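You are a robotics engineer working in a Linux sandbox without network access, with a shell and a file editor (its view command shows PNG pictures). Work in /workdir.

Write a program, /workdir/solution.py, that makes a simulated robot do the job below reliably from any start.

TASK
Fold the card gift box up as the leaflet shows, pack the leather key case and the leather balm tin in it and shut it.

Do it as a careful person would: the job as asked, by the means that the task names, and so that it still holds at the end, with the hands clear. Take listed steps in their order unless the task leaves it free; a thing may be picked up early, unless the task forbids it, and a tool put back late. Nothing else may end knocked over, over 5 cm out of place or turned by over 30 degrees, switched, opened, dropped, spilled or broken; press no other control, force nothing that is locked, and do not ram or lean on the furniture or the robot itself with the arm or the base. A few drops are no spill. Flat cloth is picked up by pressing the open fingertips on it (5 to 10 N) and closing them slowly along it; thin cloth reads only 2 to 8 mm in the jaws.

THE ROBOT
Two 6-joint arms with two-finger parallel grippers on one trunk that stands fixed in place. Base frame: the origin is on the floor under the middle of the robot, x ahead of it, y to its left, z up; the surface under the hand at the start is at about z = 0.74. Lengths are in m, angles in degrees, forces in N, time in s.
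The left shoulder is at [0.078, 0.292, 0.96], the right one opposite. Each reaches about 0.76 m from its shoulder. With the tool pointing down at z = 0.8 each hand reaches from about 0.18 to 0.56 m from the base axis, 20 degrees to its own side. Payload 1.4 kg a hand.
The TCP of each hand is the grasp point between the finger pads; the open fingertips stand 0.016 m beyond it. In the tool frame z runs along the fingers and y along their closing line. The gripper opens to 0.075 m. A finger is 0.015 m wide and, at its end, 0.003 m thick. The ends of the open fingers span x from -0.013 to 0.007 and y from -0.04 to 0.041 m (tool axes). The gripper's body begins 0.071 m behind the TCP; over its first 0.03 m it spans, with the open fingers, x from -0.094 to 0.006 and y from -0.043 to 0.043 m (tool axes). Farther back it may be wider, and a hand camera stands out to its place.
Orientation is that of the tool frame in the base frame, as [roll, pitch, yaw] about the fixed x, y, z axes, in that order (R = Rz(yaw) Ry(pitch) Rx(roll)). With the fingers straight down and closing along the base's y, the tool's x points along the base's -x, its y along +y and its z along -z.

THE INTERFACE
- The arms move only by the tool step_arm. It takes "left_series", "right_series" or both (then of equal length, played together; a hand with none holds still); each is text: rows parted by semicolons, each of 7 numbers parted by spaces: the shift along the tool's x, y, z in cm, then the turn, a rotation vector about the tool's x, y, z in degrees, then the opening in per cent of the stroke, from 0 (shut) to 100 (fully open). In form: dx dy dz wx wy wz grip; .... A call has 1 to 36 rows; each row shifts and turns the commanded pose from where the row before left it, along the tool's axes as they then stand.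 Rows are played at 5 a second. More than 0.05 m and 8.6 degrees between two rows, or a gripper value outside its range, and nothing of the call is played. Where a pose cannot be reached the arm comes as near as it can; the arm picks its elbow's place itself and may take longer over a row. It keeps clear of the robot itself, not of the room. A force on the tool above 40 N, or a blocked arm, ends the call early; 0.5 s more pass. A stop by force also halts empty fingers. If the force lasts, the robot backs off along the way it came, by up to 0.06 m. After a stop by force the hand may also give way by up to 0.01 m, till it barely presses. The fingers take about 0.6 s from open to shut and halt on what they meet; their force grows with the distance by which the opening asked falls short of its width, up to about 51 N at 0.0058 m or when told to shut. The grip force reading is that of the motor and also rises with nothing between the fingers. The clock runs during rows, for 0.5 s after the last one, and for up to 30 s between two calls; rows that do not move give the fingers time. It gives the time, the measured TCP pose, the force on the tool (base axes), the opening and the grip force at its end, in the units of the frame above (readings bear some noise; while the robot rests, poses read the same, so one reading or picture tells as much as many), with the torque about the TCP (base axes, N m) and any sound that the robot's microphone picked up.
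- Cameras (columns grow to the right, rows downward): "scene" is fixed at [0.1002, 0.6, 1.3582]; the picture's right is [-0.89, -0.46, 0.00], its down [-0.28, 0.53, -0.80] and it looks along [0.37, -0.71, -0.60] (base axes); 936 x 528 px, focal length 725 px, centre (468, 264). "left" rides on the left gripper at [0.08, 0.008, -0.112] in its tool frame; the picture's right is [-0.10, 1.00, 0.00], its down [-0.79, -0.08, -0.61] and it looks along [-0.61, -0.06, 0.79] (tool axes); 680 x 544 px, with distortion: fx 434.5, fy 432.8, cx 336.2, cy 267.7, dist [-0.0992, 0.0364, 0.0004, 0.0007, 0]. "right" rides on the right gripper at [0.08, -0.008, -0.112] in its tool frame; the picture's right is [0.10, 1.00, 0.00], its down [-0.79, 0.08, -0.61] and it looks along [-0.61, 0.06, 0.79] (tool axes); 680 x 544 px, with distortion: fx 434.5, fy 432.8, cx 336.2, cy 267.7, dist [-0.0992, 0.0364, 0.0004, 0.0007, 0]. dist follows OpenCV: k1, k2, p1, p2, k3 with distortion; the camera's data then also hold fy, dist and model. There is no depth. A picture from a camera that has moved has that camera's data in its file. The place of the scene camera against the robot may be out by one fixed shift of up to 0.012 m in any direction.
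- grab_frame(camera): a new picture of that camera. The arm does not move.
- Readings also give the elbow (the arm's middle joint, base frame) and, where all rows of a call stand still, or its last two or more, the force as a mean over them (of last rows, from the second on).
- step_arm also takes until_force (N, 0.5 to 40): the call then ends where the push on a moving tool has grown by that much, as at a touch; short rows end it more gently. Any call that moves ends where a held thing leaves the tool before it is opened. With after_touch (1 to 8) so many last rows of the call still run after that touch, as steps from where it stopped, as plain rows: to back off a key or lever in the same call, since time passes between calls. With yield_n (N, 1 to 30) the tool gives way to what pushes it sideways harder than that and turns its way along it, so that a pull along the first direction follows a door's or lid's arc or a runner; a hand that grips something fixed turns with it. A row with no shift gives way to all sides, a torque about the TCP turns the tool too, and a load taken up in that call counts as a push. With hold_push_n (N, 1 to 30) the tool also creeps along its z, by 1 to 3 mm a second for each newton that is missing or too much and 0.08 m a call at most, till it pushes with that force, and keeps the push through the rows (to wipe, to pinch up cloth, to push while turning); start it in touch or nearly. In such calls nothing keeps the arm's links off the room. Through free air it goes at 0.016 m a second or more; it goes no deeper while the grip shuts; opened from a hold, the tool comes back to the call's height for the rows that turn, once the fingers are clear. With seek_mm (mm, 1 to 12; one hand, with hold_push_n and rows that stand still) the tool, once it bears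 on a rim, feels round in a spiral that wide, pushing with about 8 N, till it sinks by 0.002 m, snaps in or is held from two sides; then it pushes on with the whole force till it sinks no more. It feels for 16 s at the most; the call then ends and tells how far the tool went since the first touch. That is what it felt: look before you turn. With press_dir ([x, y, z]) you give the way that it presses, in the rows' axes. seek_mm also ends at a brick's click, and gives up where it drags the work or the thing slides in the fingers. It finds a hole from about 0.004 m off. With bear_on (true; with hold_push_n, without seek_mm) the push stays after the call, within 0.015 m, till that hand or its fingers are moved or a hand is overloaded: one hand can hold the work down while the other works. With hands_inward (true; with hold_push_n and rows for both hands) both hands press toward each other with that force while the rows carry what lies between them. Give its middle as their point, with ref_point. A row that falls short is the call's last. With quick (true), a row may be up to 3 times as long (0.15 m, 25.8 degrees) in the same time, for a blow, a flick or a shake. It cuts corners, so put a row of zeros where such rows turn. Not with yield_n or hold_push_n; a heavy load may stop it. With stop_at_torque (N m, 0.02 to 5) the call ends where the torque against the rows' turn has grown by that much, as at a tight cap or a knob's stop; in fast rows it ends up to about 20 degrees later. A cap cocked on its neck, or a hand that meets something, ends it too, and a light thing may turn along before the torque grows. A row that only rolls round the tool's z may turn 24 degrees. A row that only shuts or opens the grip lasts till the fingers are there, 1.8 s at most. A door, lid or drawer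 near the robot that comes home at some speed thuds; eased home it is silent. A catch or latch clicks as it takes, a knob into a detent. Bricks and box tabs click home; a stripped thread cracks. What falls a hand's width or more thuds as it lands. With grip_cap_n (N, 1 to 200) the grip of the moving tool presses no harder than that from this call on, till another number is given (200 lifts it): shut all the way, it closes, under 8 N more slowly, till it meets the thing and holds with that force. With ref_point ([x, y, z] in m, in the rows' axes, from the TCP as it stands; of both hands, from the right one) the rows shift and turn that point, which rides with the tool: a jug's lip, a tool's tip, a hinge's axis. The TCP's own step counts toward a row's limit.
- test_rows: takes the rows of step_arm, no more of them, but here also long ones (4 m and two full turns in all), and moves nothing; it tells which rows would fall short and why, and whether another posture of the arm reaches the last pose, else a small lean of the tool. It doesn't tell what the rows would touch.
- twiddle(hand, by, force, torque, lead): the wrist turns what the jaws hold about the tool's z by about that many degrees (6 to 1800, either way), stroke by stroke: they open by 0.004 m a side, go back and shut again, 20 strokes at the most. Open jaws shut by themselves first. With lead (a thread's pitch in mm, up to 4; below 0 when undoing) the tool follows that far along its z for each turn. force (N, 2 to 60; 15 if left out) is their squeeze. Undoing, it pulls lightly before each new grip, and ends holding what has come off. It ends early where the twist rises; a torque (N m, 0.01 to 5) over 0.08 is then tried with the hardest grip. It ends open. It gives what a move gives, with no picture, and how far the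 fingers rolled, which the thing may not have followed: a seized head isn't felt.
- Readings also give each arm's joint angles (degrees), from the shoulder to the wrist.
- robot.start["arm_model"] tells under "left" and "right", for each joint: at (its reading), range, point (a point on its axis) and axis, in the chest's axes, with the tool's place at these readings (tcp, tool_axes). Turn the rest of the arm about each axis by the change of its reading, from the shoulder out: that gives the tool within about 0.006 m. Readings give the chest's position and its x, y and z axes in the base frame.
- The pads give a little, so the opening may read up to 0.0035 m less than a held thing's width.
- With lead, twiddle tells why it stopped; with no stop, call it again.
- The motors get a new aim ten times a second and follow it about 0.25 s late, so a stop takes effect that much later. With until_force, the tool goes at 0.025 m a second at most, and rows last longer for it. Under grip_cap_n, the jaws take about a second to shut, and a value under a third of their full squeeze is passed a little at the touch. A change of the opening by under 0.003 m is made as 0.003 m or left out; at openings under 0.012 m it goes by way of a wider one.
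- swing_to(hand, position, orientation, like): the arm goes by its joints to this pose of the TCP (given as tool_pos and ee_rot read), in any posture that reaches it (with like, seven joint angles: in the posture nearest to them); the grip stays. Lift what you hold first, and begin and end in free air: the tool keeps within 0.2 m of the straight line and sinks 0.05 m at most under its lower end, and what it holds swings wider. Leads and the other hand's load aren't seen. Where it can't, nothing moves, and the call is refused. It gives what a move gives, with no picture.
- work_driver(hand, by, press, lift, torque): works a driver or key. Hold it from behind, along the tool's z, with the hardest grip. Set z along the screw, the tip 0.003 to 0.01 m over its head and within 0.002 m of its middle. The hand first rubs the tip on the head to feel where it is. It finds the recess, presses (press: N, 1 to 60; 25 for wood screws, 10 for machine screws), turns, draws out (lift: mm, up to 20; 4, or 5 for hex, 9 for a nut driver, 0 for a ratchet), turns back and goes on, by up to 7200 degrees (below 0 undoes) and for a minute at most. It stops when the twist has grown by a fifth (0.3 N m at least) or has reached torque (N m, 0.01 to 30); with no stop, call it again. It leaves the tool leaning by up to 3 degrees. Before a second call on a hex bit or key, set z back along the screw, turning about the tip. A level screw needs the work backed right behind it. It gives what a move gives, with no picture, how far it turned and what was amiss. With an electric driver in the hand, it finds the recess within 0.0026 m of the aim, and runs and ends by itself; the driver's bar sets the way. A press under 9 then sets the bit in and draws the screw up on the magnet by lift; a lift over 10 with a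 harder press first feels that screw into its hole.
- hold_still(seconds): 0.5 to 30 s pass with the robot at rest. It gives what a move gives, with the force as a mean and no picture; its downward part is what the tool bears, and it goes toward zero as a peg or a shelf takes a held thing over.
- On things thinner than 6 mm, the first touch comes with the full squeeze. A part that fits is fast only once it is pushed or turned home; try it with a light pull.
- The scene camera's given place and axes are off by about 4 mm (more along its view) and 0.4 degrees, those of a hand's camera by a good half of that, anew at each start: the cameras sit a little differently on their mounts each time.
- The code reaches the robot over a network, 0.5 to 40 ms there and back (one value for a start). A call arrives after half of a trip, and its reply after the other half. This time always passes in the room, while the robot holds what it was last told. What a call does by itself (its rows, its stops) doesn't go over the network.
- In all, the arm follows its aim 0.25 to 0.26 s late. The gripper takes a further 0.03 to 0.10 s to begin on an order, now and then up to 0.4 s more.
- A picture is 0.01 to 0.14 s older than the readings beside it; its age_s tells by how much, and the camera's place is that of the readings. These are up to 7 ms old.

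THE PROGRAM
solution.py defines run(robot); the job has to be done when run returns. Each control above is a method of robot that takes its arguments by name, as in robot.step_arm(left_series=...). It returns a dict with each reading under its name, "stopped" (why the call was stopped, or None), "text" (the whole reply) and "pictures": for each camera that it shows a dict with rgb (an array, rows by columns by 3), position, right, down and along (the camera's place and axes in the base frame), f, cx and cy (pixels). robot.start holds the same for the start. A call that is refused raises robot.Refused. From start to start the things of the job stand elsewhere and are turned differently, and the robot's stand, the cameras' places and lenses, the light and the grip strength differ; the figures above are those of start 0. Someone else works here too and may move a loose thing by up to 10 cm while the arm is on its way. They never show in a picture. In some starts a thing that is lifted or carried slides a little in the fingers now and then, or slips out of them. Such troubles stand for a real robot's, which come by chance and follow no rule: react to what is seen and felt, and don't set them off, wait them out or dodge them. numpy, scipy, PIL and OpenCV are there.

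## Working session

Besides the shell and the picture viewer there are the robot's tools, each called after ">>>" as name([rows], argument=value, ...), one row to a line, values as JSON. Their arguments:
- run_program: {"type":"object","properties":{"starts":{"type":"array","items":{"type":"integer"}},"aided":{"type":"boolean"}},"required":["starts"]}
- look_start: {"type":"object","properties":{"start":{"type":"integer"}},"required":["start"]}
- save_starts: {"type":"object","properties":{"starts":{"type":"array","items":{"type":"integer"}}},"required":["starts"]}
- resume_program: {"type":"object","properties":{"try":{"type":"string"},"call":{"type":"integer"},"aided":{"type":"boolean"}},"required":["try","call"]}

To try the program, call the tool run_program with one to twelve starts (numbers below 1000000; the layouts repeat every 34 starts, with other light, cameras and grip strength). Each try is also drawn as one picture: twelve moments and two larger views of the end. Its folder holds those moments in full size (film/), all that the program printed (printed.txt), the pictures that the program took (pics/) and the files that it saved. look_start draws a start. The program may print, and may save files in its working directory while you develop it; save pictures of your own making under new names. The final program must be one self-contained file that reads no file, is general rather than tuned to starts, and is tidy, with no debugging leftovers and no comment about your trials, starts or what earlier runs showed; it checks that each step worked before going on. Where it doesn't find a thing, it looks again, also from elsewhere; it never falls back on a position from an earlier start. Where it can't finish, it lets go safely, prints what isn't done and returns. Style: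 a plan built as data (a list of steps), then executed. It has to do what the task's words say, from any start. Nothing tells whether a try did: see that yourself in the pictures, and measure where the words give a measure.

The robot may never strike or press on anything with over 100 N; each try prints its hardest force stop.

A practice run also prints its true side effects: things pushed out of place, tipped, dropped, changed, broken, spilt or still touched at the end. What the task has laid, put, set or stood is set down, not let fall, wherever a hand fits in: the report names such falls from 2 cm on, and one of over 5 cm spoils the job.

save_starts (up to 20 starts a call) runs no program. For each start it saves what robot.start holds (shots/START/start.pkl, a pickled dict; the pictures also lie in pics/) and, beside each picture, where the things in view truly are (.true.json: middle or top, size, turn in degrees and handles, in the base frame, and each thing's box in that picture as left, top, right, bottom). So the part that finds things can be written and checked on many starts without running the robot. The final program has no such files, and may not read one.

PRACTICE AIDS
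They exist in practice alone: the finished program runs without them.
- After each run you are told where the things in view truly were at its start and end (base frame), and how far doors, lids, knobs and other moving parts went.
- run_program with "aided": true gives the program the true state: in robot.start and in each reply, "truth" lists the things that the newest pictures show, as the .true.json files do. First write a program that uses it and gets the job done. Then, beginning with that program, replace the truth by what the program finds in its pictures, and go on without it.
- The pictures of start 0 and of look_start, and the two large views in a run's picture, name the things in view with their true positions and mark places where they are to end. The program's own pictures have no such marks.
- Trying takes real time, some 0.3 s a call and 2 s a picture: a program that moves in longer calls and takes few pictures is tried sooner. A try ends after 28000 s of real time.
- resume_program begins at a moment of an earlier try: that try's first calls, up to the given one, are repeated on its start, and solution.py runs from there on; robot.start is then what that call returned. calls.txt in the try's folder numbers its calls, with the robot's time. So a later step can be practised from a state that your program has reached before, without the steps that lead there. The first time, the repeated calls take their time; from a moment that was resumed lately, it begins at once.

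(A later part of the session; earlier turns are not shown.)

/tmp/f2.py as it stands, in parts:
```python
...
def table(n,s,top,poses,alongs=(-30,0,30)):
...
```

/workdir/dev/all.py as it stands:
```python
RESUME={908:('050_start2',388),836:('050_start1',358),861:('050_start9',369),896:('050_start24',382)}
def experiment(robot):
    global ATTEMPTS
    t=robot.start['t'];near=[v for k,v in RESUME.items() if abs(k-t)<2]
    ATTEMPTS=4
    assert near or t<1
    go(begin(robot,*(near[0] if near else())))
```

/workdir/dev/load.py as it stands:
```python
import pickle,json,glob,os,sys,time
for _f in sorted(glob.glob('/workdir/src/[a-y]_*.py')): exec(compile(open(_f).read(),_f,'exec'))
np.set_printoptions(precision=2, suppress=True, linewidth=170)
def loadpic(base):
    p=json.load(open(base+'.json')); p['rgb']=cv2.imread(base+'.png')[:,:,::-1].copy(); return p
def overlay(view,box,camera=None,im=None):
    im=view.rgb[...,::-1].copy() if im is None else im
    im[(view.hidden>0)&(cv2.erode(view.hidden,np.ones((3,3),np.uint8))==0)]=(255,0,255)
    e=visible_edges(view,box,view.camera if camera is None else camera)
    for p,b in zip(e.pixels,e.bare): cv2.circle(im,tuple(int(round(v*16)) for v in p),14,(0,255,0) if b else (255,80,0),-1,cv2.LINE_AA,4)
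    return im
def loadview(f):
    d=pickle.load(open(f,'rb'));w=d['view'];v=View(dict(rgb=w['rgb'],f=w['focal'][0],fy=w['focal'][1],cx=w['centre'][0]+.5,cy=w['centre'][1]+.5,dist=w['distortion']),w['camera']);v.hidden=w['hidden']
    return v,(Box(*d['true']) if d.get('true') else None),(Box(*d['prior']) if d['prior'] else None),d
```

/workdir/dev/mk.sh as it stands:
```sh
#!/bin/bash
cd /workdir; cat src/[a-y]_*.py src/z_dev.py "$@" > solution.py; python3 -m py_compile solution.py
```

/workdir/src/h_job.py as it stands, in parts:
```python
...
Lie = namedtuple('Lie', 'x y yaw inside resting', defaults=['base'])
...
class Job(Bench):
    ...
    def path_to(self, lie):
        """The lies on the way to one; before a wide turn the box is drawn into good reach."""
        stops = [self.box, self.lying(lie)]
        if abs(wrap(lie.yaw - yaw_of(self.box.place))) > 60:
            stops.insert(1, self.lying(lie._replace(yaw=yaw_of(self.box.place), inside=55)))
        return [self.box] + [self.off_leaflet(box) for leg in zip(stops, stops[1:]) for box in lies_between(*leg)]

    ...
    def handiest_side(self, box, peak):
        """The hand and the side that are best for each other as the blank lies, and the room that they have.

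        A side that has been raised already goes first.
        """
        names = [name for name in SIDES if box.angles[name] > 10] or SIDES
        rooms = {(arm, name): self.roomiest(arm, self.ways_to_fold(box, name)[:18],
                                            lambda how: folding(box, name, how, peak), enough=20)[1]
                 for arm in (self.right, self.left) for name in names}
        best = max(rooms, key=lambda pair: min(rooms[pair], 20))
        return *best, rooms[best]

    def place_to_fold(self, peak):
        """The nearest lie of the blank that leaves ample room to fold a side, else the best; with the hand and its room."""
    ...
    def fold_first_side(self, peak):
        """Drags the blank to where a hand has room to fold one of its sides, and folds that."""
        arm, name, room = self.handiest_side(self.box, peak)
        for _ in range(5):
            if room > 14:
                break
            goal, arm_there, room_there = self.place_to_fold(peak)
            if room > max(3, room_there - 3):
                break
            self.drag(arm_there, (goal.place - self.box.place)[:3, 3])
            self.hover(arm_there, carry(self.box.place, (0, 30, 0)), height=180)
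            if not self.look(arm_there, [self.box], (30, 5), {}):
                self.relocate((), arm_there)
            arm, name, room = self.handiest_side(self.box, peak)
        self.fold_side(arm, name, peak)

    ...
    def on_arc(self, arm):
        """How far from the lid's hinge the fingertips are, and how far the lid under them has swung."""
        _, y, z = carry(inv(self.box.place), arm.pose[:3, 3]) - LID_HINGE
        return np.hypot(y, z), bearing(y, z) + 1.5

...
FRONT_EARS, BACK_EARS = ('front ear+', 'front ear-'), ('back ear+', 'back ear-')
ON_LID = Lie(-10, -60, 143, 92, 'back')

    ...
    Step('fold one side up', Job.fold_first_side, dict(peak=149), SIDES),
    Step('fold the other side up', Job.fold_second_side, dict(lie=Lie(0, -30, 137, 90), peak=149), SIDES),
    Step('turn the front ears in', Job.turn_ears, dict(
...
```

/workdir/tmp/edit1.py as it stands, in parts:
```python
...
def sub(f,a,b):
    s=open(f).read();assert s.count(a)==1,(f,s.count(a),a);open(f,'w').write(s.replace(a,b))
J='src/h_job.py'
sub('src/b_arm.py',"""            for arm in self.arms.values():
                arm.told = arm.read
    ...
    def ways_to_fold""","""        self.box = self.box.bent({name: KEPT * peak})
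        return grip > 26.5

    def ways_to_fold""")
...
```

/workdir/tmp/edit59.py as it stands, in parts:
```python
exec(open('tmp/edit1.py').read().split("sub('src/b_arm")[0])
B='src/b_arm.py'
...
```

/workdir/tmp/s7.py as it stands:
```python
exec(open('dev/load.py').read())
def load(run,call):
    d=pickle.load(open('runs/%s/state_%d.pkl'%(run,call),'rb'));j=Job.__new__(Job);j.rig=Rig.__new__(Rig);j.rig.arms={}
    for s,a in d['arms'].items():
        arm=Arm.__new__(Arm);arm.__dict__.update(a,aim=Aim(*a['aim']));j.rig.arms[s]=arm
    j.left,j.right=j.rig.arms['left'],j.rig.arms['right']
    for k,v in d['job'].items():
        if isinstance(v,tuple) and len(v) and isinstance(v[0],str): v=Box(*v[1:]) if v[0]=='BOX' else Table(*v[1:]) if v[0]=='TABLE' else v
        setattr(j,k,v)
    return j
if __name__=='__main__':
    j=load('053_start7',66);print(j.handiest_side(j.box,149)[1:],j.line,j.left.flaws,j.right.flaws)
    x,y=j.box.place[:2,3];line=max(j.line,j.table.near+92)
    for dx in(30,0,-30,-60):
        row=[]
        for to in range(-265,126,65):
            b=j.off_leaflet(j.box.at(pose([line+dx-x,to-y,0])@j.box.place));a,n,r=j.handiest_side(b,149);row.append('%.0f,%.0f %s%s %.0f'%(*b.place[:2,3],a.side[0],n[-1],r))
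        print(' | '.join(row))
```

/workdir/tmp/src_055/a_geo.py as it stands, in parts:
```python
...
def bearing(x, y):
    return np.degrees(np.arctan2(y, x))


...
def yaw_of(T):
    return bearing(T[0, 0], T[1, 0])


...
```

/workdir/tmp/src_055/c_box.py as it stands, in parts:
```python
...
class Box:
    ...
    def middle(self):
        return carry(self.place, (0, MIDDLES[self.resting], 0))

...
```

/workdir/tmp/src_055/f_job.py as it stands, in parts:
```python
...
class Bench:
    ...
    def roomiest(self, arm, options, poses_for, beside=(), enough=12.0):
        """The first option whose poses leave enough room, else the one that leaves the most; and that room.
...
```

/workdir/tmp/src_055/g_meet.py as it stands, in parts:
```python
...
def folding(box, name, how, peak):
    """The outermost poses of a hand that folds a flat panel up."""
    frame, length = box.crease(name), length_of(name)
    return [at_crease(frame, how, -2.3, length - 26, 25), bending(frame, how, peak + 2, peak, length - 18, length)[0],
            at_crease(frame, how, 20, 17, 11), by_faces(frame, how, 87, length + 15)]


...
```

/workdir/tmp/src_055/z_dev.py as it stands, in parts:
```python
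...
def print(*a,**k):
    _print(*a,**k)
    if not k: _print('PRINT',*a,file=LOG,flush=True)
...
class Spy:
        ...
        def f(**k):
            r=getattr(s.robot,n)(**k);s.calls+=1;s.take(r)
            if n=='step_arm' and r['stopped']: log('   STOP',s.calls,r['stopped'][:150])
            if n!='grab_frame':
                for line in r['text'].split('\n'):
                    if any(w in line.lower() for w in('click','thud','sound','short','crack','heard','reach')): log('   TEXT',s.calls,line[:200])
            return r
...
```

```bash
cd /workdir; python3 dev/brief.py 055_start62 "fold one side" "fold the other" | cut -c1-170 | grep -v "relieve\|back_off" | head -40; python3 dev/brief.py 055_start38 "pack the key" | cut -c1-170 | grep -v "relieve\|back_off" | head -100
```

```text
== 055_start62
STEP fold one side up call 61 t=124 07:54:37
 chose drag:3 R ((0, 0), -164, 0) room 49
 63 drag:7 R[3 5 1] a[10 6 0] F[-4 -5 10] g74.9/0 | 464 -191 174 
 64 drag:10 R[4 4 1] a[12 9 0] F[-4 -5 11] g74.9/0 | 459 -196 174 
 65 drag:12 R[2 3 33] a[1 2 -2] F[-6 -2 -2] g74.9/0 | 459 -196 174 
 67 look R m0.000 s8659 458 -197 174 | err [0 1] 0.3 m0.000 
 chose grip:1 R (0, 30, 0) room 18
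 69 look R m0.000 s7113 458 -197 174 s-=0 | err [1 1] -0.0 s-=0 m0.000 
 chose grip:1 R (0, 30, 0) room 18
 70 prise:11 R[-109 0 8] a[-1 1 1] F[8 1 1] g74.9/0 | 459 -196 174 
 74 prise:14 R[-106 3 -4] a[-4 -2 6] F[-1 0 23] g74.9/0 | 459 -196 174 
 75 prise:17 R[-100 3 -4] a[-3 -2 6] F[-5 0 21] g64.0/13 | 461 -196 174 
 STOP 76 stopped in row 19 (right hand): the arm was blocked (hand on something outside)
 76 prise:25 R[-108 3 13] a[0 -1 0] F[-2 0 18] g39.9/0 | 461 -196 174 s-=6 
PRINT Trying to fold one side up: the robot stopped early (stopped in row 19 (right hand): the arm was blocked (hand on something outside))
 87 look L m0.000 s4557 463 -195 173 s+=1 s-=6 | err [0 -1] -0.1 s+=0 s-=6 m0.000 
 chose drag:3 R ((0, 0), -165, 0) room 57
 89 drag:7 R[4 0 1] a[9 5 0] F[-5 -3 11] g74.5/0 | 463 -196 174 
 90 drag:10 R[4 0 1] a[13 7 0] F[-5 -4 10] g74.5/0 | 459 -198 174 
 91 drag:12 R[4 -1 33] a[0 0 -1] F[-1 1 -2] g74.9/0 | 459 -198 174 
 93 look R m0.000 s8637 457 -200 174 | err [2 2] 0.1 m0.000 
 chose grip:1 R (0, 30, 0) room 18
 95 look R m0.000 s7167 457 -199 174 s-=8 | err [1 1] -0.1 s-=7 m0.000 
 chose grip:1 R (0, 30, 0) room 18
 96 prise:11 R[-109 0 12] a[-1 1 0] F[-1 0 0] g74.9/0 | 459 -198 174 
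 100 prise:14 R[-107 2 -2] a[-4 -1 4] F[1 0 20] g74.5/0 | 459 -199 174 
 101 prise:17 R[-102 2 -2] a[-2 -1 4] F[-3 0 18] g64.8/8 | 460 -199 174 
 102 prise:25 R[-104 4 8] a[0 -3 7] F[-2 0 16] g47.9/9 | 458 -199 174 s-=31 
 103 prise:33 R[-120 3 0] a[10 -2 3] F[1 0 19] g72.4/0 | 458 -199 174 s-=11 
 104 prise:17 R[-108 2 -1] a[3 -2 4] F[-4 0 17] g48.3/8 | 458 -199 174 
 105 prise:25 R[-103 4 5] a[-8 -3 8] F[-2 1 19] g47.3/12 | 458 -199 174 s-=31 
 106 prise:33 R[-116 3 -2] a[-1 -2 4] F[1 -1 19] g60.2/0 | 458 -199 174 s-=10 
 107 prise:34 R[-116 3 32] a[-1 -2 1] F[12 1 0] g66.1/0 | 458 -199 174 
 109 look R m0.000 s7135 457 -200 173 s-=17 | err [1 2] -0.2 s-=10 m0.000 
 chose grip:1 R (0, 30, 0) room 18
 110 stand_up:10 R[-110 2 30] a[-1 0 2] F[5 1 1] g74.9/0 | 458 -199 174 
 115 stand_up:18 R[-88 3 45] a[-3 -1 -7] F[0 1 4] g1.8/52 | 453 -198 173 s-=88 
 117 overbend:10 R[-49 2 21] a[0 -1 0] F[-2 -1 8] g2.4/51 | 457 -199 174 s-=145 fe-=-18 be-=-19 
 120 overbend:15 R[-87 3 67] a[1 0 0] F[-10 -2 -1] g45.1/0 | 460 -198 173 s-=87 fe-=-12 be-=-12 
== 055_start38
STEP pack the key case call 350 t=920 08:15:50
 352 find key case 0.70 [492 374] 172 err [-9 8] -1 z750
 chose pack:13 L ((0, 10, 0), 270) room 29
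 353 take:2 L[-72 -356 37] a[-2 -1 2] F[-6 -2 1] g74.6/0 | 417 17 180 
 356 take:4 L[-72 -356 3] a[-1 -1 1] F[-1 1 0] g74.6/0 | 417 17 180 
 357 take:6 L[-71 -357 1] a[-2 0 3] F[1 0 0] g47.6/25 | 417 17 180 
 358 pack:16 L[-30 -1 67] a[-1 0 2] F[2 -1 -2] g47.6/25 | 417 17 180 
 362 pack:19 L[-29 -2 7] a[-2 2 1] F[0 -1 4] g47.4/25 | 417 17 180 
 363 pack:21 L[-33 -1 93] a[2 0 -1] F[-5 4 0] g57.5/0 | 417 17 180 
 365 find key case 0.71 [446 12] 92 err [-2 0] 1 z753
```

```bash
cd /workdir; sed -n '/STEP pack the balm/,$p' runs/055_start38/log.txt | cut -c1-190 | grep -v "relieve\|back_off" | head -120; cat dev/brief.py
```

```text
STEP pack the balm tin call 365 t=948 08:16:49
  367 find balm tin 0.79 [388 374] 0 err [-5 6] 0 z750
   chose pack:13 L ((180, 0, 0), 270) room 47
  368 take:2 L[33 -355 36] a[-2 -1 3] F[0 0 2] g74.5/0 | 417 17 180  
  370 take:4 L[32 -358 5] a[-2 1 -2] F[0 0 3] g74.5/0 | 417 17 180  
  371 take:6 L[34 -358 1] a[-3 1 3] F[0 0 0] g0.0/16 | 417 17 180  
PRINT Trying to pack the balm tin: the balm tin is not between the fingers
  380 look L m0.000 s2682 414 21 180  | err [3 -4] 0.4  m0.000 
  380 look L m0.195 s1847 421 62 180B  | err [-3 -45] -0.1  m0.000 
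  382 find balm tin 0.79 [422 316] 0 err [-4 7] 0 z750
   chose pack:13 L ((180, 0, 0), 270) room 46
  383 take:2 L[-2 -297 36] a[-2 -1 3] F[7 -1 1] g75.0/0 | 417 17 180  
  386 take:4 L[-2 -297 2] a[-2 -2 1] F[-1 0 1] g75.0/0 | 417 17 180  
  387 take:6 L[-1 -297 0] a[-3 -2 3] F[0 0 0] g51.2/24 | 417 17 180  
  388 pack:16 L[35 1 66] a[-1 -1 3] F[-6 6 0] g51.2/24 | 417 17 180  
  392 pack:19 L[36 -1 6] a[-3 1 1] F[-1 1 3] g51.2/24 | 417 17 180  
  393 pack:21 L[35 0 92] a[-1 -1 0] F[2 -3 -3] g61.0/0 | 417 17 180  
  395 find balm tin 0.79 [382 14] 0 err [0 1] -0 z753
STEP shut the box call 395 t=1005 08:18:10
  397 look L m0.000 s3424 417 20 180 ba=39 li=-1 | err [1 -3] 0.3 ba=39 li=-0 m0.001 
   chose shut:4 L (180, 0, 0) room 47
   chose shut:7 R (0, 0, 15) room 35
  398 shut:10 L[5 -64 62] a[-4 -1 2] F[7 -1 2] g0.0/39 R[16 257 118] a[-1 0 1] F[-1 0 1] g0.0/40 | 417 17 180  
  402 shut:12 L[4 -66 48] a[-4 0 6] F[0 0 17] g0.0/39 R[17 172 67] a[-1 -1 0] F[0 0 2] g0.0/40 | 417 17 180  
  403 swing_lid:5 R[16 6 92] a[0 -2 5] F[2 3 2] g0.0/40 | 418 17 180 ba=90 li=57 
  404 tuck_flap:6 R[15 8 87] a[1 -3 4] F[2 0 3] g0.0/40 L[2 -100 93] a[-1 0 2] F[5 -3 0] g0.0/40 | 418 17 180 li=60 
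  406 tuck_flap:14 L[0 -43 60] a[1 -5 -2] F[-3 -2 -1] g0.0/39 R[16 8 86] a[1 -3 5] F[-2 1 2] g0.0/40 | 418 17 180 li=62 fl=121 
  407 tuck_flap:25 R[15 8 75] a[1 -4 2] F[0 4 9] g0.0/40 | 418 17 180 ba=86 li=75 fl=115 
  408 tuck_flap:25 R[15 3 51] a[1 -5 14] F[-2 0 7] g0.0/40 | 418 10 179 ba=88 li=95 fl=85 be-=91 
  409 tuck_flap:19 L[3 -25 67] a[-1 -22 -9] F[3 -1 0] g0.0/39 | 418 10 179  
  410 tuck_flap:25 R[15 1 49] a[1 2 -8] F[1 3 16] g0.0/40 | 418 10 179 ba=90 li=93 fl=88 be+=91 
  411 tuck_flap:25 R[16 0 49] a[-1 2 -9] F[2 5 18] g0.0/40 | 418 10 178  
  412 tuck_flap:25 R[16 0 49] a[-1 1 -9] F[0 4 21] g0.0/40 | 418 10 178  
  413 tuck_flap:25 R[16 1 48] a[-1 2 -9] F[4 5 23] g0.0/40 | 418 11 178  
PRINT Trying to shut the box: the flap does not go in
  423 look L m0.000 s985 420 14 179 ba=86 li=104 | err [-1 -3] 0.1 ba=88 li=94 m0.000 
  423 look L m0.007 s846 358 140 185B ba=106 li=101 | err [63 -127] 6.9 ba=88 li=94 m0.000 
  425 look L m0.000 s1435 418 13 178 ba=86 li=104 | err [0 -2] -0.1 ba=88 li=94 m0.000 
   chose shut:4 L (180, 0, 0) room 44
   chose shut:7 R (0, 0, 15) room 38
  426 shut:10 L[4 -63 62] a[-4 -1 2] F[-2 0 1] g0.0/40 R[14 257 121] a[0 1 -1] F[0 1 1] g0.0/40 | 418 11 178 be+=90 
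  430 shut:12 L[2 -66 49] a[-2 1 5] F[3 0 16] g0.0/40 R[16 172 67] a[-2 0 0] F[-1 1 1] g0.0/40 | 418 11 178  
  431 swing_lid:5 R[18 5 87] a[-3 0 9] F[2 2 1] g0.0/40 | 418 11 178  
  432 tuck_flap:6 R[20 11 76] a[-2 -7 11] F[-1 -1 0] g0.0/40 L[1 -102 83] a[-1 0 1] F[-3 1 0] g0.0/40 | 418 11 178  
  433 tuck_flap:14 L[0 -26 49] a[0 -21 -11] F[-2 0 0] g0.0/40 R[23 6 69] a[-4 -7 19] F[1 1 1] g0.0/40 | 418 6 179 li=95 
  434 shut:18 L[-3 -122 111] a[1 -1 -1] F[-2 0 -1] g0.0/40 R[25 14 51] a[-2 -11 0] F[2 4 16] g0.0/40 | 417 6 179 ba=90 li=93 fl=88 
  436 shut:23 R[23 3 81] a[1 1 -1] F[-1 1 -1] g0.0/40 | 418 8 179 ba=88 
  439 look L m0.000 s1597 417 12 178 ba=85 li=94 | err [0 -4] -0.4 ba=88 li=94 m0.000 
STEP end call 439 t=1104 08:20:17
DONE fr=89 to=88 in=92 ba=88 li=94 fl=86 s+=90 fe+=90 be+=90 w+=91 s-=90 fe-=90 be-=90 w-=91
"""Short form of a run's logs: brief.py RUN [from-step-text [to-step-text]]; with a range, all lines of it."""
import sys,glob,re
for d in sorted(glob.glob('/workdir/runs/%s%s'%(sys.argv[1],'' if 'start' in sys.argv[1] else '*'))):
    L=open(d+'/log.txt').read().split('\n');print('==',d.split('/')[-1])
    if len(sys.argv)>2:
        on=False
        for l in L:
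            if l.startswith('STEP'):
                if sys.argv[2] in l: on=True
                elif on and (len(sys.argv)<4 or sys.argv[3] in l): break
            if on and 'TEXT' not in l[:9] or on and 'heard' in l: print(re.sub(r' +',' ',l.replace('; the commanded pose is now the measured one',''))[:160])
        continue
    out='';A={}
    for l in L:
        if l.startswith('STEP'): out+=' '.join('%s=%s'%kv for kv in A.items())+'\n'+l[5:].replace(' call ',' @').rsplit(' ',1)[0]+': ';A={}
        elif ' look ' in l:
            m=re.search(r'm(\S+) s\d+ \S+ \S+ \S+ (.*)\| err (\[.*\]) (\S+) (.*)m(\S+)',l)
            if m:
                e=[abs(int(x)) for x in m[3][1:-1].split()];da=[abs(int(a.split('=')[1])-int(b.split('=')[1])) for a,b in zip(m[2].split(),m[5].split())]
                if max(e)>4 or abs(float(m[4]))>1.5 or max(da+[0])>7 or float(m[1])>.01: out+='<look%s m%s %s err%s %s true %s> '%(l.split()[0],m[1],m[2].strip(),m[3],m[4],m[5].strip())
            elif 'err' not in l:
                m=re.search(r'm(\S+) s\d+',l)
                if float(m[1])>.01: out+='<look%s m%s> '%(l.split()[0],m[1])
        elif 'calibrated' in l: out+='<%s> '%' '.join(l.split()[2:5])
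        elif ' find ' in l: out+='<%s> '%' '.join(l.split()[4:5]+l.split('err')[1].split() if 'err' in l else l.split()[4:7])
        elif l.startswith(('PRINT','GAVE','DONE','Trace','  File')) or 'Error' in l: out+='\n    '+l[:190]+' '
        elif 'STOP' in l[:9] and 'held' in l: out+='(left) '
        elif 'heard' in l: out+='(%s) '%l.split('heard:')[1].strip()
        elif '|' in l: A.update(re.findall(r'([a-z]{1,2}[+-]?)=(-?\d+)',l.split('|')[-1]))
    print((out+' '.join('%s=%s'%kv for kv in A.items())).strip())
```

```bash
cd /workdir; ls tmp | head -80; ls runs/055_start38 runs/055_start38/pics | head -60
```

```text
a.png
b.png
body.pkl
c.py
c2.py
c3.py
c4.py
c5.py
c6.py
c7.py
c8.py
col.pkl
col.py
col2.py
col3.py
edit1.py
edit2.py
edit3.py
edit54.py
edit55.py
edit56.py
edit57.py
edit58.py
edit59.py
ev_new.txt
ev_old.txt
f.py
fit.pkl
give.py
grip.png
k.py
lay.pkl
lay.py
leaf.png
leaf.py
mean.npy
mv.py
o0.txt
o1.txt
ov.py
ov0.png
ov1.png
ov2.png
p.py
p14.py
p15.py
r2.py
r3.py
r4.py
r5.py
reach.py
reach2.py
rect.py
rimq.py
s7.py
s8.py
src_035
src_044
src_045
src_049
src_050
src_053
src_054
src_055
t.py
t1.py
t14.py
t15.py
t2.py
t3.py
tr.py
v.png
w.py
w2.py
w3.py
w4.py
w5.py
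z.png
runs/055_start38:
calls.txt
film
film.png
log.txt
pics
printed.txt
solution.py
state_0.pkl
state_112.pkl
state_139.pkl
state_166.pkl
state_195.pkl
state_215.pkl
state_238.pkl
state_248.pkl
state_266.pkl
state_291.pkl
state_317.pkl
state_343.pkl
state_350.pkl
state_365.pkl
state_395.pkl
state_439.pkl
state_44.pkl
state_56.pkl
state_66.pkl
views

runs/055_start38/pics:
000_left.json
000_left.png
000_right.json
000_right.png
000_scene.json
000_scene.png
002_left.json
002_left.png
003_right.json
003_right.png
006_left.json
006_left.png
007_right.json
007_right.png
009_left.json
009_left.png
010_right.json
010_right.png
014_right.json
014_right.png
017_right.json
017_right.png
019_right.json
019_right.png
022_right.json
022_right.png
024_right.json
024_right.png
027_right.json
027_right.png
```

View /workdir/tmp/leaf.png

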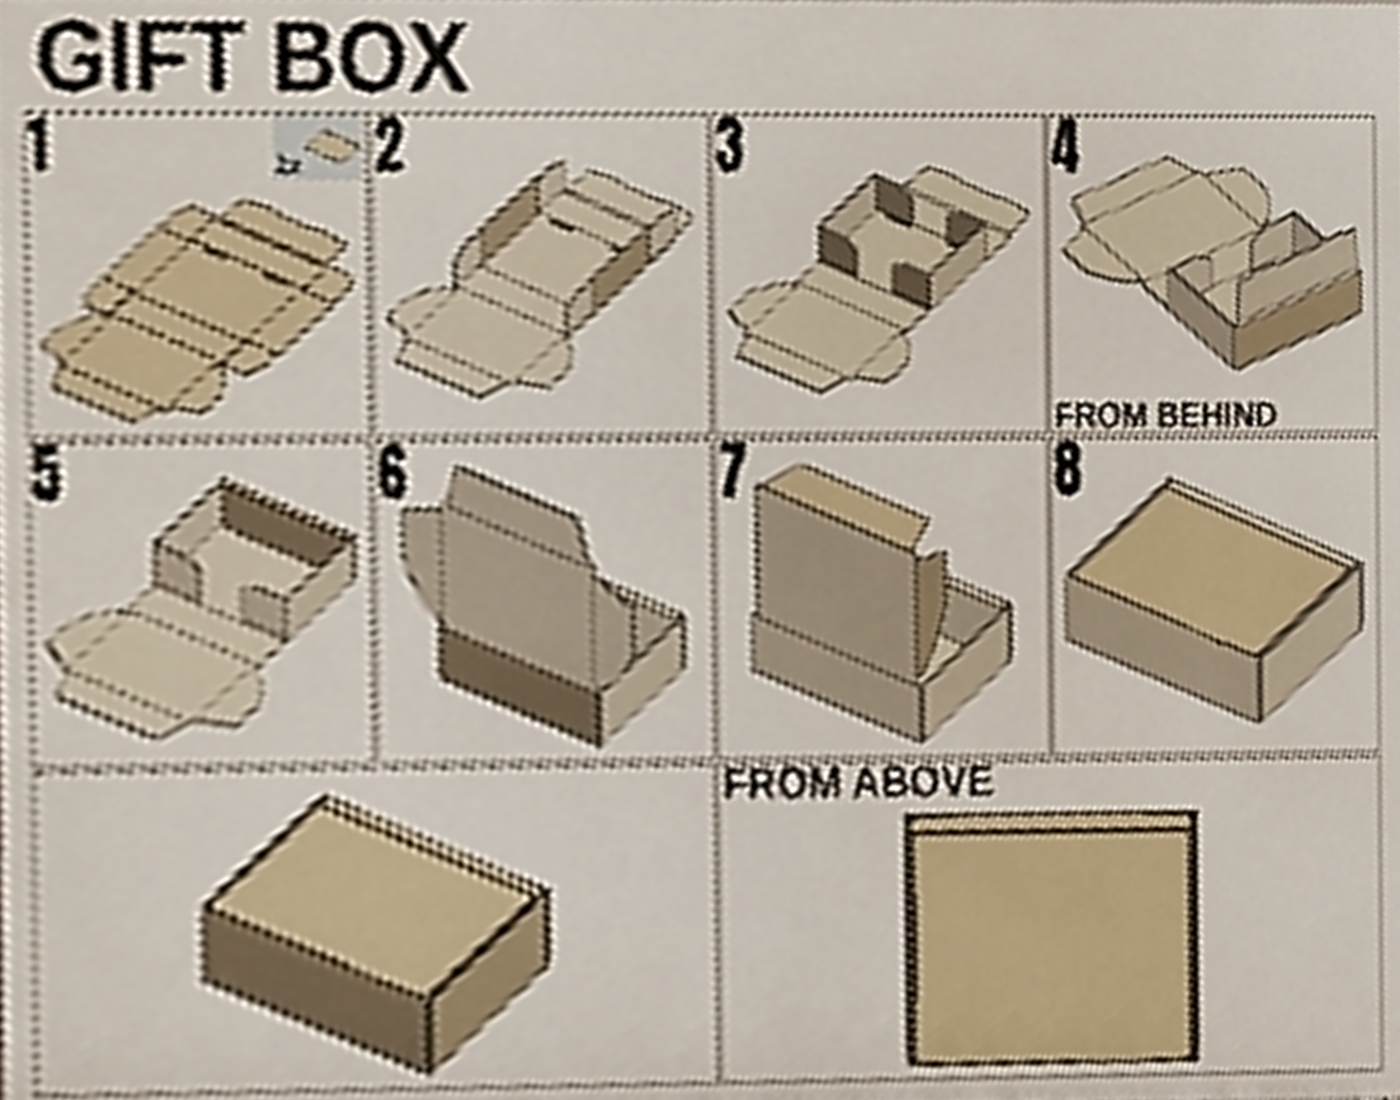

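```bash
cd /workdir; cat > tmp/edit60.py <<'E'
exec(open('tmp/edit1.py').read().split("sub('src/b_arm")[0])
sub(J,"return np.hypot(y, z), bearing(y, z) + 1.5","return np.hypot(y, z), bearing(y, z) % 360 + 1.5")
sub(J,"lie._replace(yaw=yaw_of(self.box.place), inside=55)","lie._replace(yaw=yaw_of(self.box.place))")
sub(J,"lie=Lie(0, -30, 137, 90)","lie=Lie(0, -30, 137, 115)")
sub(J,"ON_LID = Lie(-10, -60, 143, 92, 'back')","ON_LID = Lie(-10, -60, 143, 100, 'back')")
sub(J,'''        """The hand and the side that are best for each other as the blank lies, and the room that they have.

        A side that has been raised already goes first.
        """
''','''        """The hand and the side that are best for each other as the blank lies, and the room that they have.

        A side that has been raised already goes first. Room counts for less where flat ears hang over the table's edge,
        since they may catch on it.
        """
''')
sub(J,'''        rooms = {(arm, name): self.roomiest(arm, self.ways_to_fold(box, name)[:18],
                                            lambda how: folding(box, name, how, peak), enough=20)[1]
                 for arm in (self.right, self.left) for name in names}
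        best = max(rooms, key=lambda pair: min(rooms[pair], 20))
        return *best, rooms[best]
''','''        rooms = {(arm, name): self.roomiest(arm, self.ways_to_fold(box, name)[:18],
                                            lambda how: folding(box, name, how, peak), enough=20)[1]
                 for arm in (self.right, self.left) for name in names}
        best = max(rooms, key=lambda pair: min(rooms[pair], 20))
        return *best, min(rooms[best], 20) * np.interp(box.middle[0] - self.table.near, (60, 112), (0.45, 1))
''')
E
python3 tmp/edit60.py; cat > tmp/s8.py <<'E'
exec(open('tmp/s7.py').read().split("if __name__")[0])
import glob
for run in sorted(glob.glob('runs/05[345]_start*')):
    run=run[5:]
    calls=sorted(int(f.split('_')[-1][:-4]) for f in glob.glob('runs/%s/state_*.pkl'%run))
    c=[c for c in calls if pickle.load(open('runs/%s/state_%d.pkl'%(run,c),'rb'))['what']=='fold one side up'][0]
    j=load(run,c)
    if j.table.near<300: continue
    a,n,r=j.handiest_side(j.box,149);g,a2,r2=j.place_to_fold(149);a3,n3,_=j.handiest_side(g,149)
    print(run,j.table.near,j.box.place[:2,3].round(),'%.0f'%yaw_of(j.box.place),a.side,n,'%.0f'%r,'->',g.place[:2,3].round(),a2.side,n3,'%.0f'%r2,'inside %.0f'%(g.place[0,3]-j.table.near))
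E
dev/mk.sh dev/all.py; time python3 tmp/s8.py
```

```text
053_start25 332.0 [492. -81.] 150 right side- 9 -> [474. -70.] right side- 20 inside 142
053_start33 336.0 [ 503. -113.] -173 right side- -24 -> [ 428. -200.] right side- 16 inside 92
053_start4 336.0 [ 488. -187.] 176 right side- -8 -> [ 428. -200.] right side- 16 inside 92
053_start6 324.0 [ 494. -202.] -149 right side- -8 -> [446.  -5.] left side- 20 inside 122
055_start38 336.0 [ 488. -187.] 176 right side- -8 -> [ 428. -200.] right side- 16 inside 92
055_start40 328.0 [ 497. -202.] -149 right side- -7 -> [450.  -5.] left side- 20 inside 122
055_start58 324.0 [ 500. -183.] -156 right side- -20 -> [466.  60.] left side- 20 inside 142
055_start60 324.0 [ 464. -194.] -12 right side+ 18 -> [ 446. -200.] right side+ 20 inside 122
055_start61 384.0 [530. -67.] 163 right side- -22 -> [ 446. -135.] right side- 9 inside 62
055_start65 324.0 [ 532. -176.] 173 right side- -24 -> [ 446. -200.] right side- 20 inside 122
real	0m15.015s
user	0m15.021s
sys	0m0.039s
```

```bash
cd /workdir; cat > tmp/edit61.py <<'E'
exec(open('tmp/edit1.py').read().split("sub('src/b_arm")[0])
sub(J,'''        A side that has been raised already goes first. Room counts for less where flat ears hang over the table's edge,
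        since they may catch on it.
''','''        A side that has been raised already goes first.
''')
sub(J,"return *best, min(rooms[best], 20) * np.interp(box.middle[0] - self.table.near, (60, 112), (0.45, 1))","return *best, rooms[best]")
sub(J,"""            if room > 14:
                break
""","""            if room > (11 if self.table.near + 92 > self.line else 14):
                break
""")
E
python3 tmp/edit61.py; diff tmp/src_055/h_job.py src/h_job.py; dev/mk.sh dev/all.py; time dev/dry.sh 26 24 31 6 10 25 33 4 27 2 17 18
```

```text
54c54
<             stops.insert(1, self.lying(lie._replace(yaw=yaw_of(self.box.place), inside=55)))
---
>             stops.insert(1, self.lying(lie._replace(yaw=yaw_of(self.box.place))))
260c260
<             if room > 14:
---
>             if room > (11 if self.table.near + 92 > self.line else 14):
610c610
<         return np.hypot(y, z), bearing(y, z) + 1.5
---
>         return np.hypot(y, z), bearing(y, z) % 360 + 1.5
736c736
< ON_LID = Lie(-10, -60, 143, 92, 'back')
---
> ON_LID = Lie(-10, -60, 143, 100, 'back')
743c743
<     Step('fold the other side up', Job.fold_second_side, dict(lie=Lie(0, -30, 137, 90), peak=149), SIDES),
---
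>     Step('fold the other side up', Job.fold_second_side, dict(lie=Lie(0, -30, 137, 115), peak=149), SIDES),
real	1m6.865s
user	2m10.117s
sys	0m0.535s
```

```bash
cd /workdir; cat src/a_geo.py src/e_find.py
```

```text
"""Folds the card gift box, packs the key case and the balm tin in it and shuts it.

Lengths are in mm, angles in degrees, forces in N. Poses are 4 x 4 matrices; the pose
of a hand is that of the point between its fingertips, with the tool's axes.
"""
import re
from collections import namedtuple

import cv2
import numpy as np
from numpy.linalg import inv, norm
from scipy.spatial import cKDTree

TABLE = 740.0
X, Y, Z = np.eye(3)


class Failure(Exception):
    """A step that could not be done."""


# ---------------------------------------------------------------- geometry

def sin(degrees):
    return np.sin(np.radians(degrees))


def cos(degrees):
    return np.cos(np.radians(degrees))


def bearing(x, y):
    return np.degrees(np.arctan2(y, x))


def wrap(degrees):
    return (degrees + 180) % 360 - 180


def ramp(values, low, high):
    return np.clip((values - low) / (high - low), 0, 1)


def unit(v):
    v = np.asarray(v, float)
    return v / (norm(v, axis=-1, keepdims=True) + 1e-12)


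def pose(point, axes=None):
    T = np.eye(4)
    T[:3, 3] = point
    if axes is not None:
        T[:3, :3] = axes
    return T


def shift(x=0.0, y=0.0, z=0.0):
    return pose((x, y, z))


def twist(v):
    """The pose for a shift and a rotation vector."""
    return pose(v[:3], cv2.Rodrigues(np.radians(np.asarray(v[3:6], float)))[0])


def untwist(T):
    R = T[:3, :3]
    axis = np.array([R[2, 1] - R[1, 2], R[0, 2] - R[2, 0], R[1, 0] - R[0, 1]])
    if np.trace(R) < -0.9:
        return np.r_[T[:3, 3], np.degrees(cv2.Rodrigues(R)[0].ravel())]
    return np.r_[T[:3, 3], unit(axis) * bearing(np.trace(R) - 1, norm(axis))]


def turn(axis, degrees, about=(0, 0, 0)):
    R = cv2.Rodrigues(np.radians(degrees) * np.asarray(axis, float))[0]
    return pose(about - R @ about, R)


def carry(T, points):
    return np.asarray(points, float) @ T[:3, :3].T + T[:3, 3]


def blend(A, B, share):
    step = untwist(inv(A) @ B)
    return A @ twist(step * share)


def apart(A, B):
    step = untwist(inv(A) @ B)
    return norm(step[:3]), norm(step[3:])


def on_table(x, y, yaw=0.0, height=0.0):
    return shift(x, y, TABLE + height) @ turn(Z, yaw)


def yaw_of(T):
    return bearing(T[0, 0], T[1, 0])


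def hand_pose(tip, heading, dip=0.0, roll=0.0):
    """Fingers down at tip, the camera toward heading; dip lowers the camera, roll leans the hand to its own +y."""
    return pose(tip) @ turn(Z, heading) @ turn(X, 180 + roll) @ turn(Y, -dip)


def block(xs, ys, zs):
    return np.array([(x, y, z) for x in xs for y in ys for z in zs], float)


# ---------------------------------------------------------------- finding things

Shape = namedtuple('Shape', 'length width height rounding')
THINGS = {'balm tin': Shape(52.0, 52.0, 21.0, 26.0), 'key case': Shape(100.0, 48.0, 20.0, 8.0)}
LEAFLET_WIDTH, LEAFLET_LEAN = 430.0, 30.0

# The table's near and left edges, and the middle of the leaflet's lower edge with x pointing away from the robot.
Table = namedtuple('Table', 'near left leaflet')


def plan_points(pitch, height=0.0):
    x, y = np.meshgrid(np.arange(60, 860, pitch), np.arange(-600, 660, pitch))
    return np.dstack([x, y, np.full_like(x, TABLE + height, float)])


def pale_plan(views, points):
    """The table seen from above: 1 where it is pale, -1 on wood, 0 where the views don't tell."""
    layers = np.array([view.at(view.pale, points) for view in views]) * 2 - 1
    return np.nansum(layers, 0) / np.maximum(np.isfinite(layers).sum(0), 1)


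def best_match(layers, points, pattern, yaws, allowed=True):
    """Where, and turned how, the layers of a plan agree best with the weights that pattern(x, y) gives."""
    pitch, (radius, weights) = points[0, 1, 0] - points[0, 0, 0], pattern
    x, y = np.meshgrid(*[np.arange(-(radius // pitch), radius // pitch + 1) * pitch] * 2)
    best = (-np.inf, None)
    for yaw in yaws:
        kernels = weights(x * cos(yaw) + y * sin(yaw), y * cos(yaw) - x * sin(yaw))
        score = sum(cv2.filter2D(np.nan_to_num(layer).astype(np.float32), -1, kernel.astype(np.float32),
                                 borderType=cv2.BORDER_CONSTANT) for layer, kernel in zip(layers, kernels))
        score = np.where(allowed, score, -np.inf)
        spot = np.unravel_index(score.argmax(), score.shape)
        if score[spot] > best[0]:
            best = (score[spot], on_table(*points[spot][:2], yaw))
    return best


def mean_over(region):
    return region / max(region.sum(), 1)


def beyond_blank(x, y):
    """How far points of the box's frame lie outside the flat blank; below 0 inside."""
    blank = np.zeros((800, 800), np.uint8)
    for outline in OUTLINES.values():
        cv2.fillPoly(blank, [np.int32(outline[:, :2] + 400)], 1)
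    blank = cv2.morphologyEx(blank, cv2.MORPH_CLOSE, np.ones((7, 7), np.uint8))
    depth = cv2.distanceTransform(1 - blank, cv2.DIST_L2, 3) - cv2.distanceTransform(blank, cv2.DIST_L2, 3)
    return sample(depth, np.dstack([x, y]) + 400)


def blank_weights(x, y):
    beyond = beyond_blank(x, y)
    return [mean_over(beyond < 0) + mean_over((beyond < 0) & (beyond > -30)) - 2 * mean_over((beyond > 0) & (beyond < 30))]


def leaflet_weights(x, y):
    face = (x > 0) & (x < 50) & (abs(y) < LEAFLET_WIDTH / 2)
    return [mean_over(face) - mean_over((x > -35) & (x < 12) & (abs(y) < LEAFLET_WIDTH / 2 + 45) & ~face)]


def case_weights(x, y):
    from_seam = np.maximum(abs(x) - 45, abs(y) - 18.5)
    return [0.35 * (mean_over(from_seam < -3) - mean_over(abs(from_seam - 28) < 4)),
            0.65 * (mean_over(abs(from_seam) < 1.6) - mean_over(abs(abs(from_seam) - 6) < 2))]


def tin_weights(x, y):
    radius = np.hypot(x, y)
    return [0.8 * (mean_over(radius < 21.5) - mean_over((radius > 23) & (radius < 33)))]


def find_blank(views):
    """The flat blank, roughly, from cameras that may look some degrees off. None if it doesn't show."""
    points = plan_points(6)
    plan = pale_plan(views, points)
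    score, place = best_match([plan], points, (330, blank_weights), range(0, 360, 6))
    if score < 1.0:
        return None
    ends = [Box(place @ shift(z=CARD / 2) @ turn(Z, flip, np.array([0, 52, 0.0]))) for flip in (0, 180)]
    return max(ends, key=lambda box: sum(fit_box(view, box, (0.01, 0.01), (15, 5), {}, FAR_SEARCH).share**2
                                         for view in views))


def find_table(views, blank):
    """The table's edges and the leaflet, with the flat blank left out. None if they don't show."""
    points = plan_points(4)
    plan = pale_plan(views, points) * (beyond_blank(*carry(inv(blank.place), points)[..., :2].transpose(2, 0, 1)) > 22)
    x, y = points[0, :, 0], points[:, 0, 1]
    near = x[np.cumsum(plan[abs(y) < 380].sum(0) * (x < 480)).argmax()]
    left = y[np.cumsum(-plan[:, (x > near + 30) & (x < near + 300)].sum(1) - 0.1).argmax()]
    allowed = (points[..., 0] > near + 250) & (abs(points[..., 1]) < 350)
    score, leaflet = best_match([plan], points, (270, leaflet_weights), range(-24, 25, 2), allowed)
    return Table(near, left, leaflet) if score > 0.9 else None


def find_thing(view, name, table, height=0.0):
    """The key case or the tin in a picture, and how well it matches, from 0 to 1."""
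    points = plan_points(2, THINGS[name].height + height)
    allowed = (points[..., 0] > table.near) & (points[..., 1] < table.left) & (to_leaflet(table, points) > 15)
    if name == 'balm tin':
        label = cv2.morphologyEx(ramp(-view.redness, 0.45, 0.65), cv2.MORPH_CLOSE, np.ones((17, 17), np.uint8))
        return best_match([view.at(label, points)], points, (40, tin_weights), [0], allowed)
    bright = cv2.morphologyEx(np.log(view.light + 3), cv2.MORPH_TOPHAT, np.ones((11, 11), np.uint8))
    layers = [view.at(layer, points) for layer in (ramp(view.redness, 0.04, 0.2), ramp(bright, 0.1, 0.5))]
    rough = yaw_of(best_match(layers, points, (92, case_weights), range(0, 180, 6), allowed)[1])
    return best_match(layers, points, (92, case_weights), rough + np.arange(-3, 4, 1.5), allowed)


def to_leaflet(table, points):
    """How far points lie from the leaflet; below 0 behind its face."""
    x, y, z = np.moveaxis(carry(inv(table.leaflet), points), -1, 0)
    ahead, beside = z * sin(LEAFLET_LEAN) - x * cos(LEAFLET_LEAN), abs(y) - LEAFLET_WIDTH / 2 - 25
    return np.where(beside > 0, np.hypot(np.maximum(ahead, 0), beside), ahead)


def to_thing(name, place, points):
    """How far points lie from the key case or the tin, seen from above."""
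    length, width, _, rounding = THINGS[name]
    beyond = np.abs(carry(inv(place), points)[:, :2]) - np.array([length, width]) / 2 + rounding
    return norm(np.maximum(beyond, 0), axis=1) - rounding


class Silhouette:
    """Rates a box by how well it covers what is pale on the table, and no wood, in a picture."""

    SCALE = 4

    def __init__(self, view, table, things):
        rows, columns = np.array(view.hidden.shape) // self.SCALE
        pixels = (np.dstack(np.meshgrid(np.arange(columns), np.arange(rows))) + 0.5) * self.SCALE - 0.5
        rays, eye = view.rays(pixels), view.camera[:3, 3]
        ground = eye + rays * ((TABLE - eye[2]) / np.minimum(rays[..., 2], -0.02))[..., None]
        on_wood = ((ground[..., 0] > table.near + 12) & (ground[..., 1] < table.left - 15) & (ground[..., 1] > -560)
                   & (carry(inv(table.leaflet), ground)[..., 0] < -15))
        shown = sample(view.hidden, pixels, 1) == 0
        for name, place in things.items():
            shown &= norm(np.cross(carry(place, 10 * Z) - eye, rays), axis=-1) > THINGS[name].length / 2 + 12
        pale = cv2.resize(view.pale, (columns, rows), interpolation=cv2.INTER_AREA)
        self.view, self.votes = view, np.float32((pale * on_wood - (1 - pale)) * shown)

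    def cover(self, box):
        mask, outlines = np.zeros(self.votes.shape, np.uint8), box.outlines()
        pixels = ((self.view.project(np.vstack(outlines)) + 0.5) / self.SCALE - 0.5).clip(-2000, 2000)
        for polygon in np.split(np.int32(pixels * 16), np.cumsum([len(outline) for outline in outlines])[:-1]):
            cv2.fillPoly(mask, [polygon], 1, shift=4)
        return mask

    def score(self, box):
        return float((self.votes * self.cover(box)).sum())

    def misfit(self, box):
        """The share of the box, and of what is pale, that lies well off the other."""
        cover = self.cover(box) > 0
        wrong = np.uint8(np.where(cover, self.votes < -0.5, self.votes > 0.5))
        return cv2.erode(wrong, np.ones((3, 3), np.uint8)).sum() / max((self.votes > 0.5).sum(), 1500)


def rim_votes(view, box):
    """For each point of the box's outlines that should show, how well it meets an edge in the picture."""
    edges = visible_edges(view, box, view.camera)
    if not len(edges.owner):
        return np.zeros(1)
    least = np.full(len(edges.owner), 0.12)
    offset, found = nearest_edges(np.log(view.light + 8), view.hidden, edges.pixels, edges.normals, 8, least < 0, least)
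    return found * np.exp(-(offset / 5)**2) - 0.25


def search_box(view, silhouette, box, spread, names, rng):
    """The box that covers the silhouette best; spread is that of its x, y and turn and of the named creases."""
    middle = carry(inv(box.place), box.corners().mean(0)) * (1, 1, 0)

    def state(x):
        x = x * spread
        return box.at(box.place @ shift(x[0], x[1]) @ turn(Z, x[2], middle)).bent(
            {name: min(max(box.angles[name] + by, 0), 102) for name, by in zip(names, x[3:])})

    def merit(x):
        return silhouette.score(state(x)) - 12 * np.log1p(x**2).sum()

    best, scatter = np.zeros(len(spread)), np.eye(len(spread)) * 3
    for _ in range(10):
        tries = np.vstack([best, rng.multivariate_normal(best, scatter, 70)])
        tries = tries[np.argsort([-merit(x) for x in tries])[:12]]
        scatter = 0.25 * scatter + 0.75 * (tries - best).T @ (tries - best) / len(tries)
        best = tries[:6].mean(0)
    for k in range(3, len(spread)):
        reach = min(3 * spread[k], 60) // 4
        tries = [best + np.eye(len(spread))[k] * by / spread[k] for by in np.arange(-reach, reach + 1) * 4]
        best = max(tries, key=lambda x: merit(x) + 3 * rim_votes(view, state(x)).sum())
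    return state(best)


def track_box(view, silhouette, box, place_spread, angle_spreads):
    """Searches about the box as it was known for the one that the picture shows, in more ways while few edges are met."""
    names, rng, fits = list(angle_spreads), np.random.default_rng(0), []
    for of_place, of_angles in ((1, 1), (0.25, 2), (1, 0.3), (1.5, 2), (0.6, 1.5)):
        spread = np.r_[np.array([place_spread[0], *place_spread]) * of_place, np.array([*angle_spreads.values()]) * of_angles]
        found = search_box(view, silhouette, box, spread, names, rng)
        fits.append(fit_box(view, found, (3, 1), (0.7, 0.2), dict.fromkeys(names, 3.0), (12, 8, 5, 3, 3)))
        fits += [fit_box(view, start, (8, 3), (0.7, 0.2), dict.fromkeys(names, 8.0), (20, 12, 8, 5, 3, 3))
                 for start in [box.at(found.place), found.at(box.place)] + [box] * (len(fits) == 1)]
        scores = np.array([(silhouette.score(fit.box), rim_votes(view, fit.box).sum()) for fit in fits])
        scores = scores / np.maximum(scores.max(0), (500, 60))
        best = fits[np.argmax([fit.share for fit in fits] + scores @ (5, 0.8))].box
        if rim_votes(view, best).mean() > 0.4 and silhouette.misfit(best) < 0.02:
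            break
    return best
```

```bash
cd /workdir; sed -i 's/if room > (11 if self.table.near + 92 > self.line else 14):/if room > 12:/' src/h_job.py; cp -r src tmp/src_056; dev/mk.sh dev/all.py; cat dev/all.py; python3 -c "import ast;ast.parse(open('solution.py').read())"
```

```text
RESUME={908:('050_start2',388),836:('050_start1',358),861:('050_start9',369),896:('050_start24',382)}
def experiment(robot):
    global ATTEMPTS
    t=robot.start['t'];near=[v for k,v in RESUME.items() if abs(k-t)<2]
    ATTEMPTS=4
    assert near or t<1
    go(begin(robot,*(near[0] if near else())))
```

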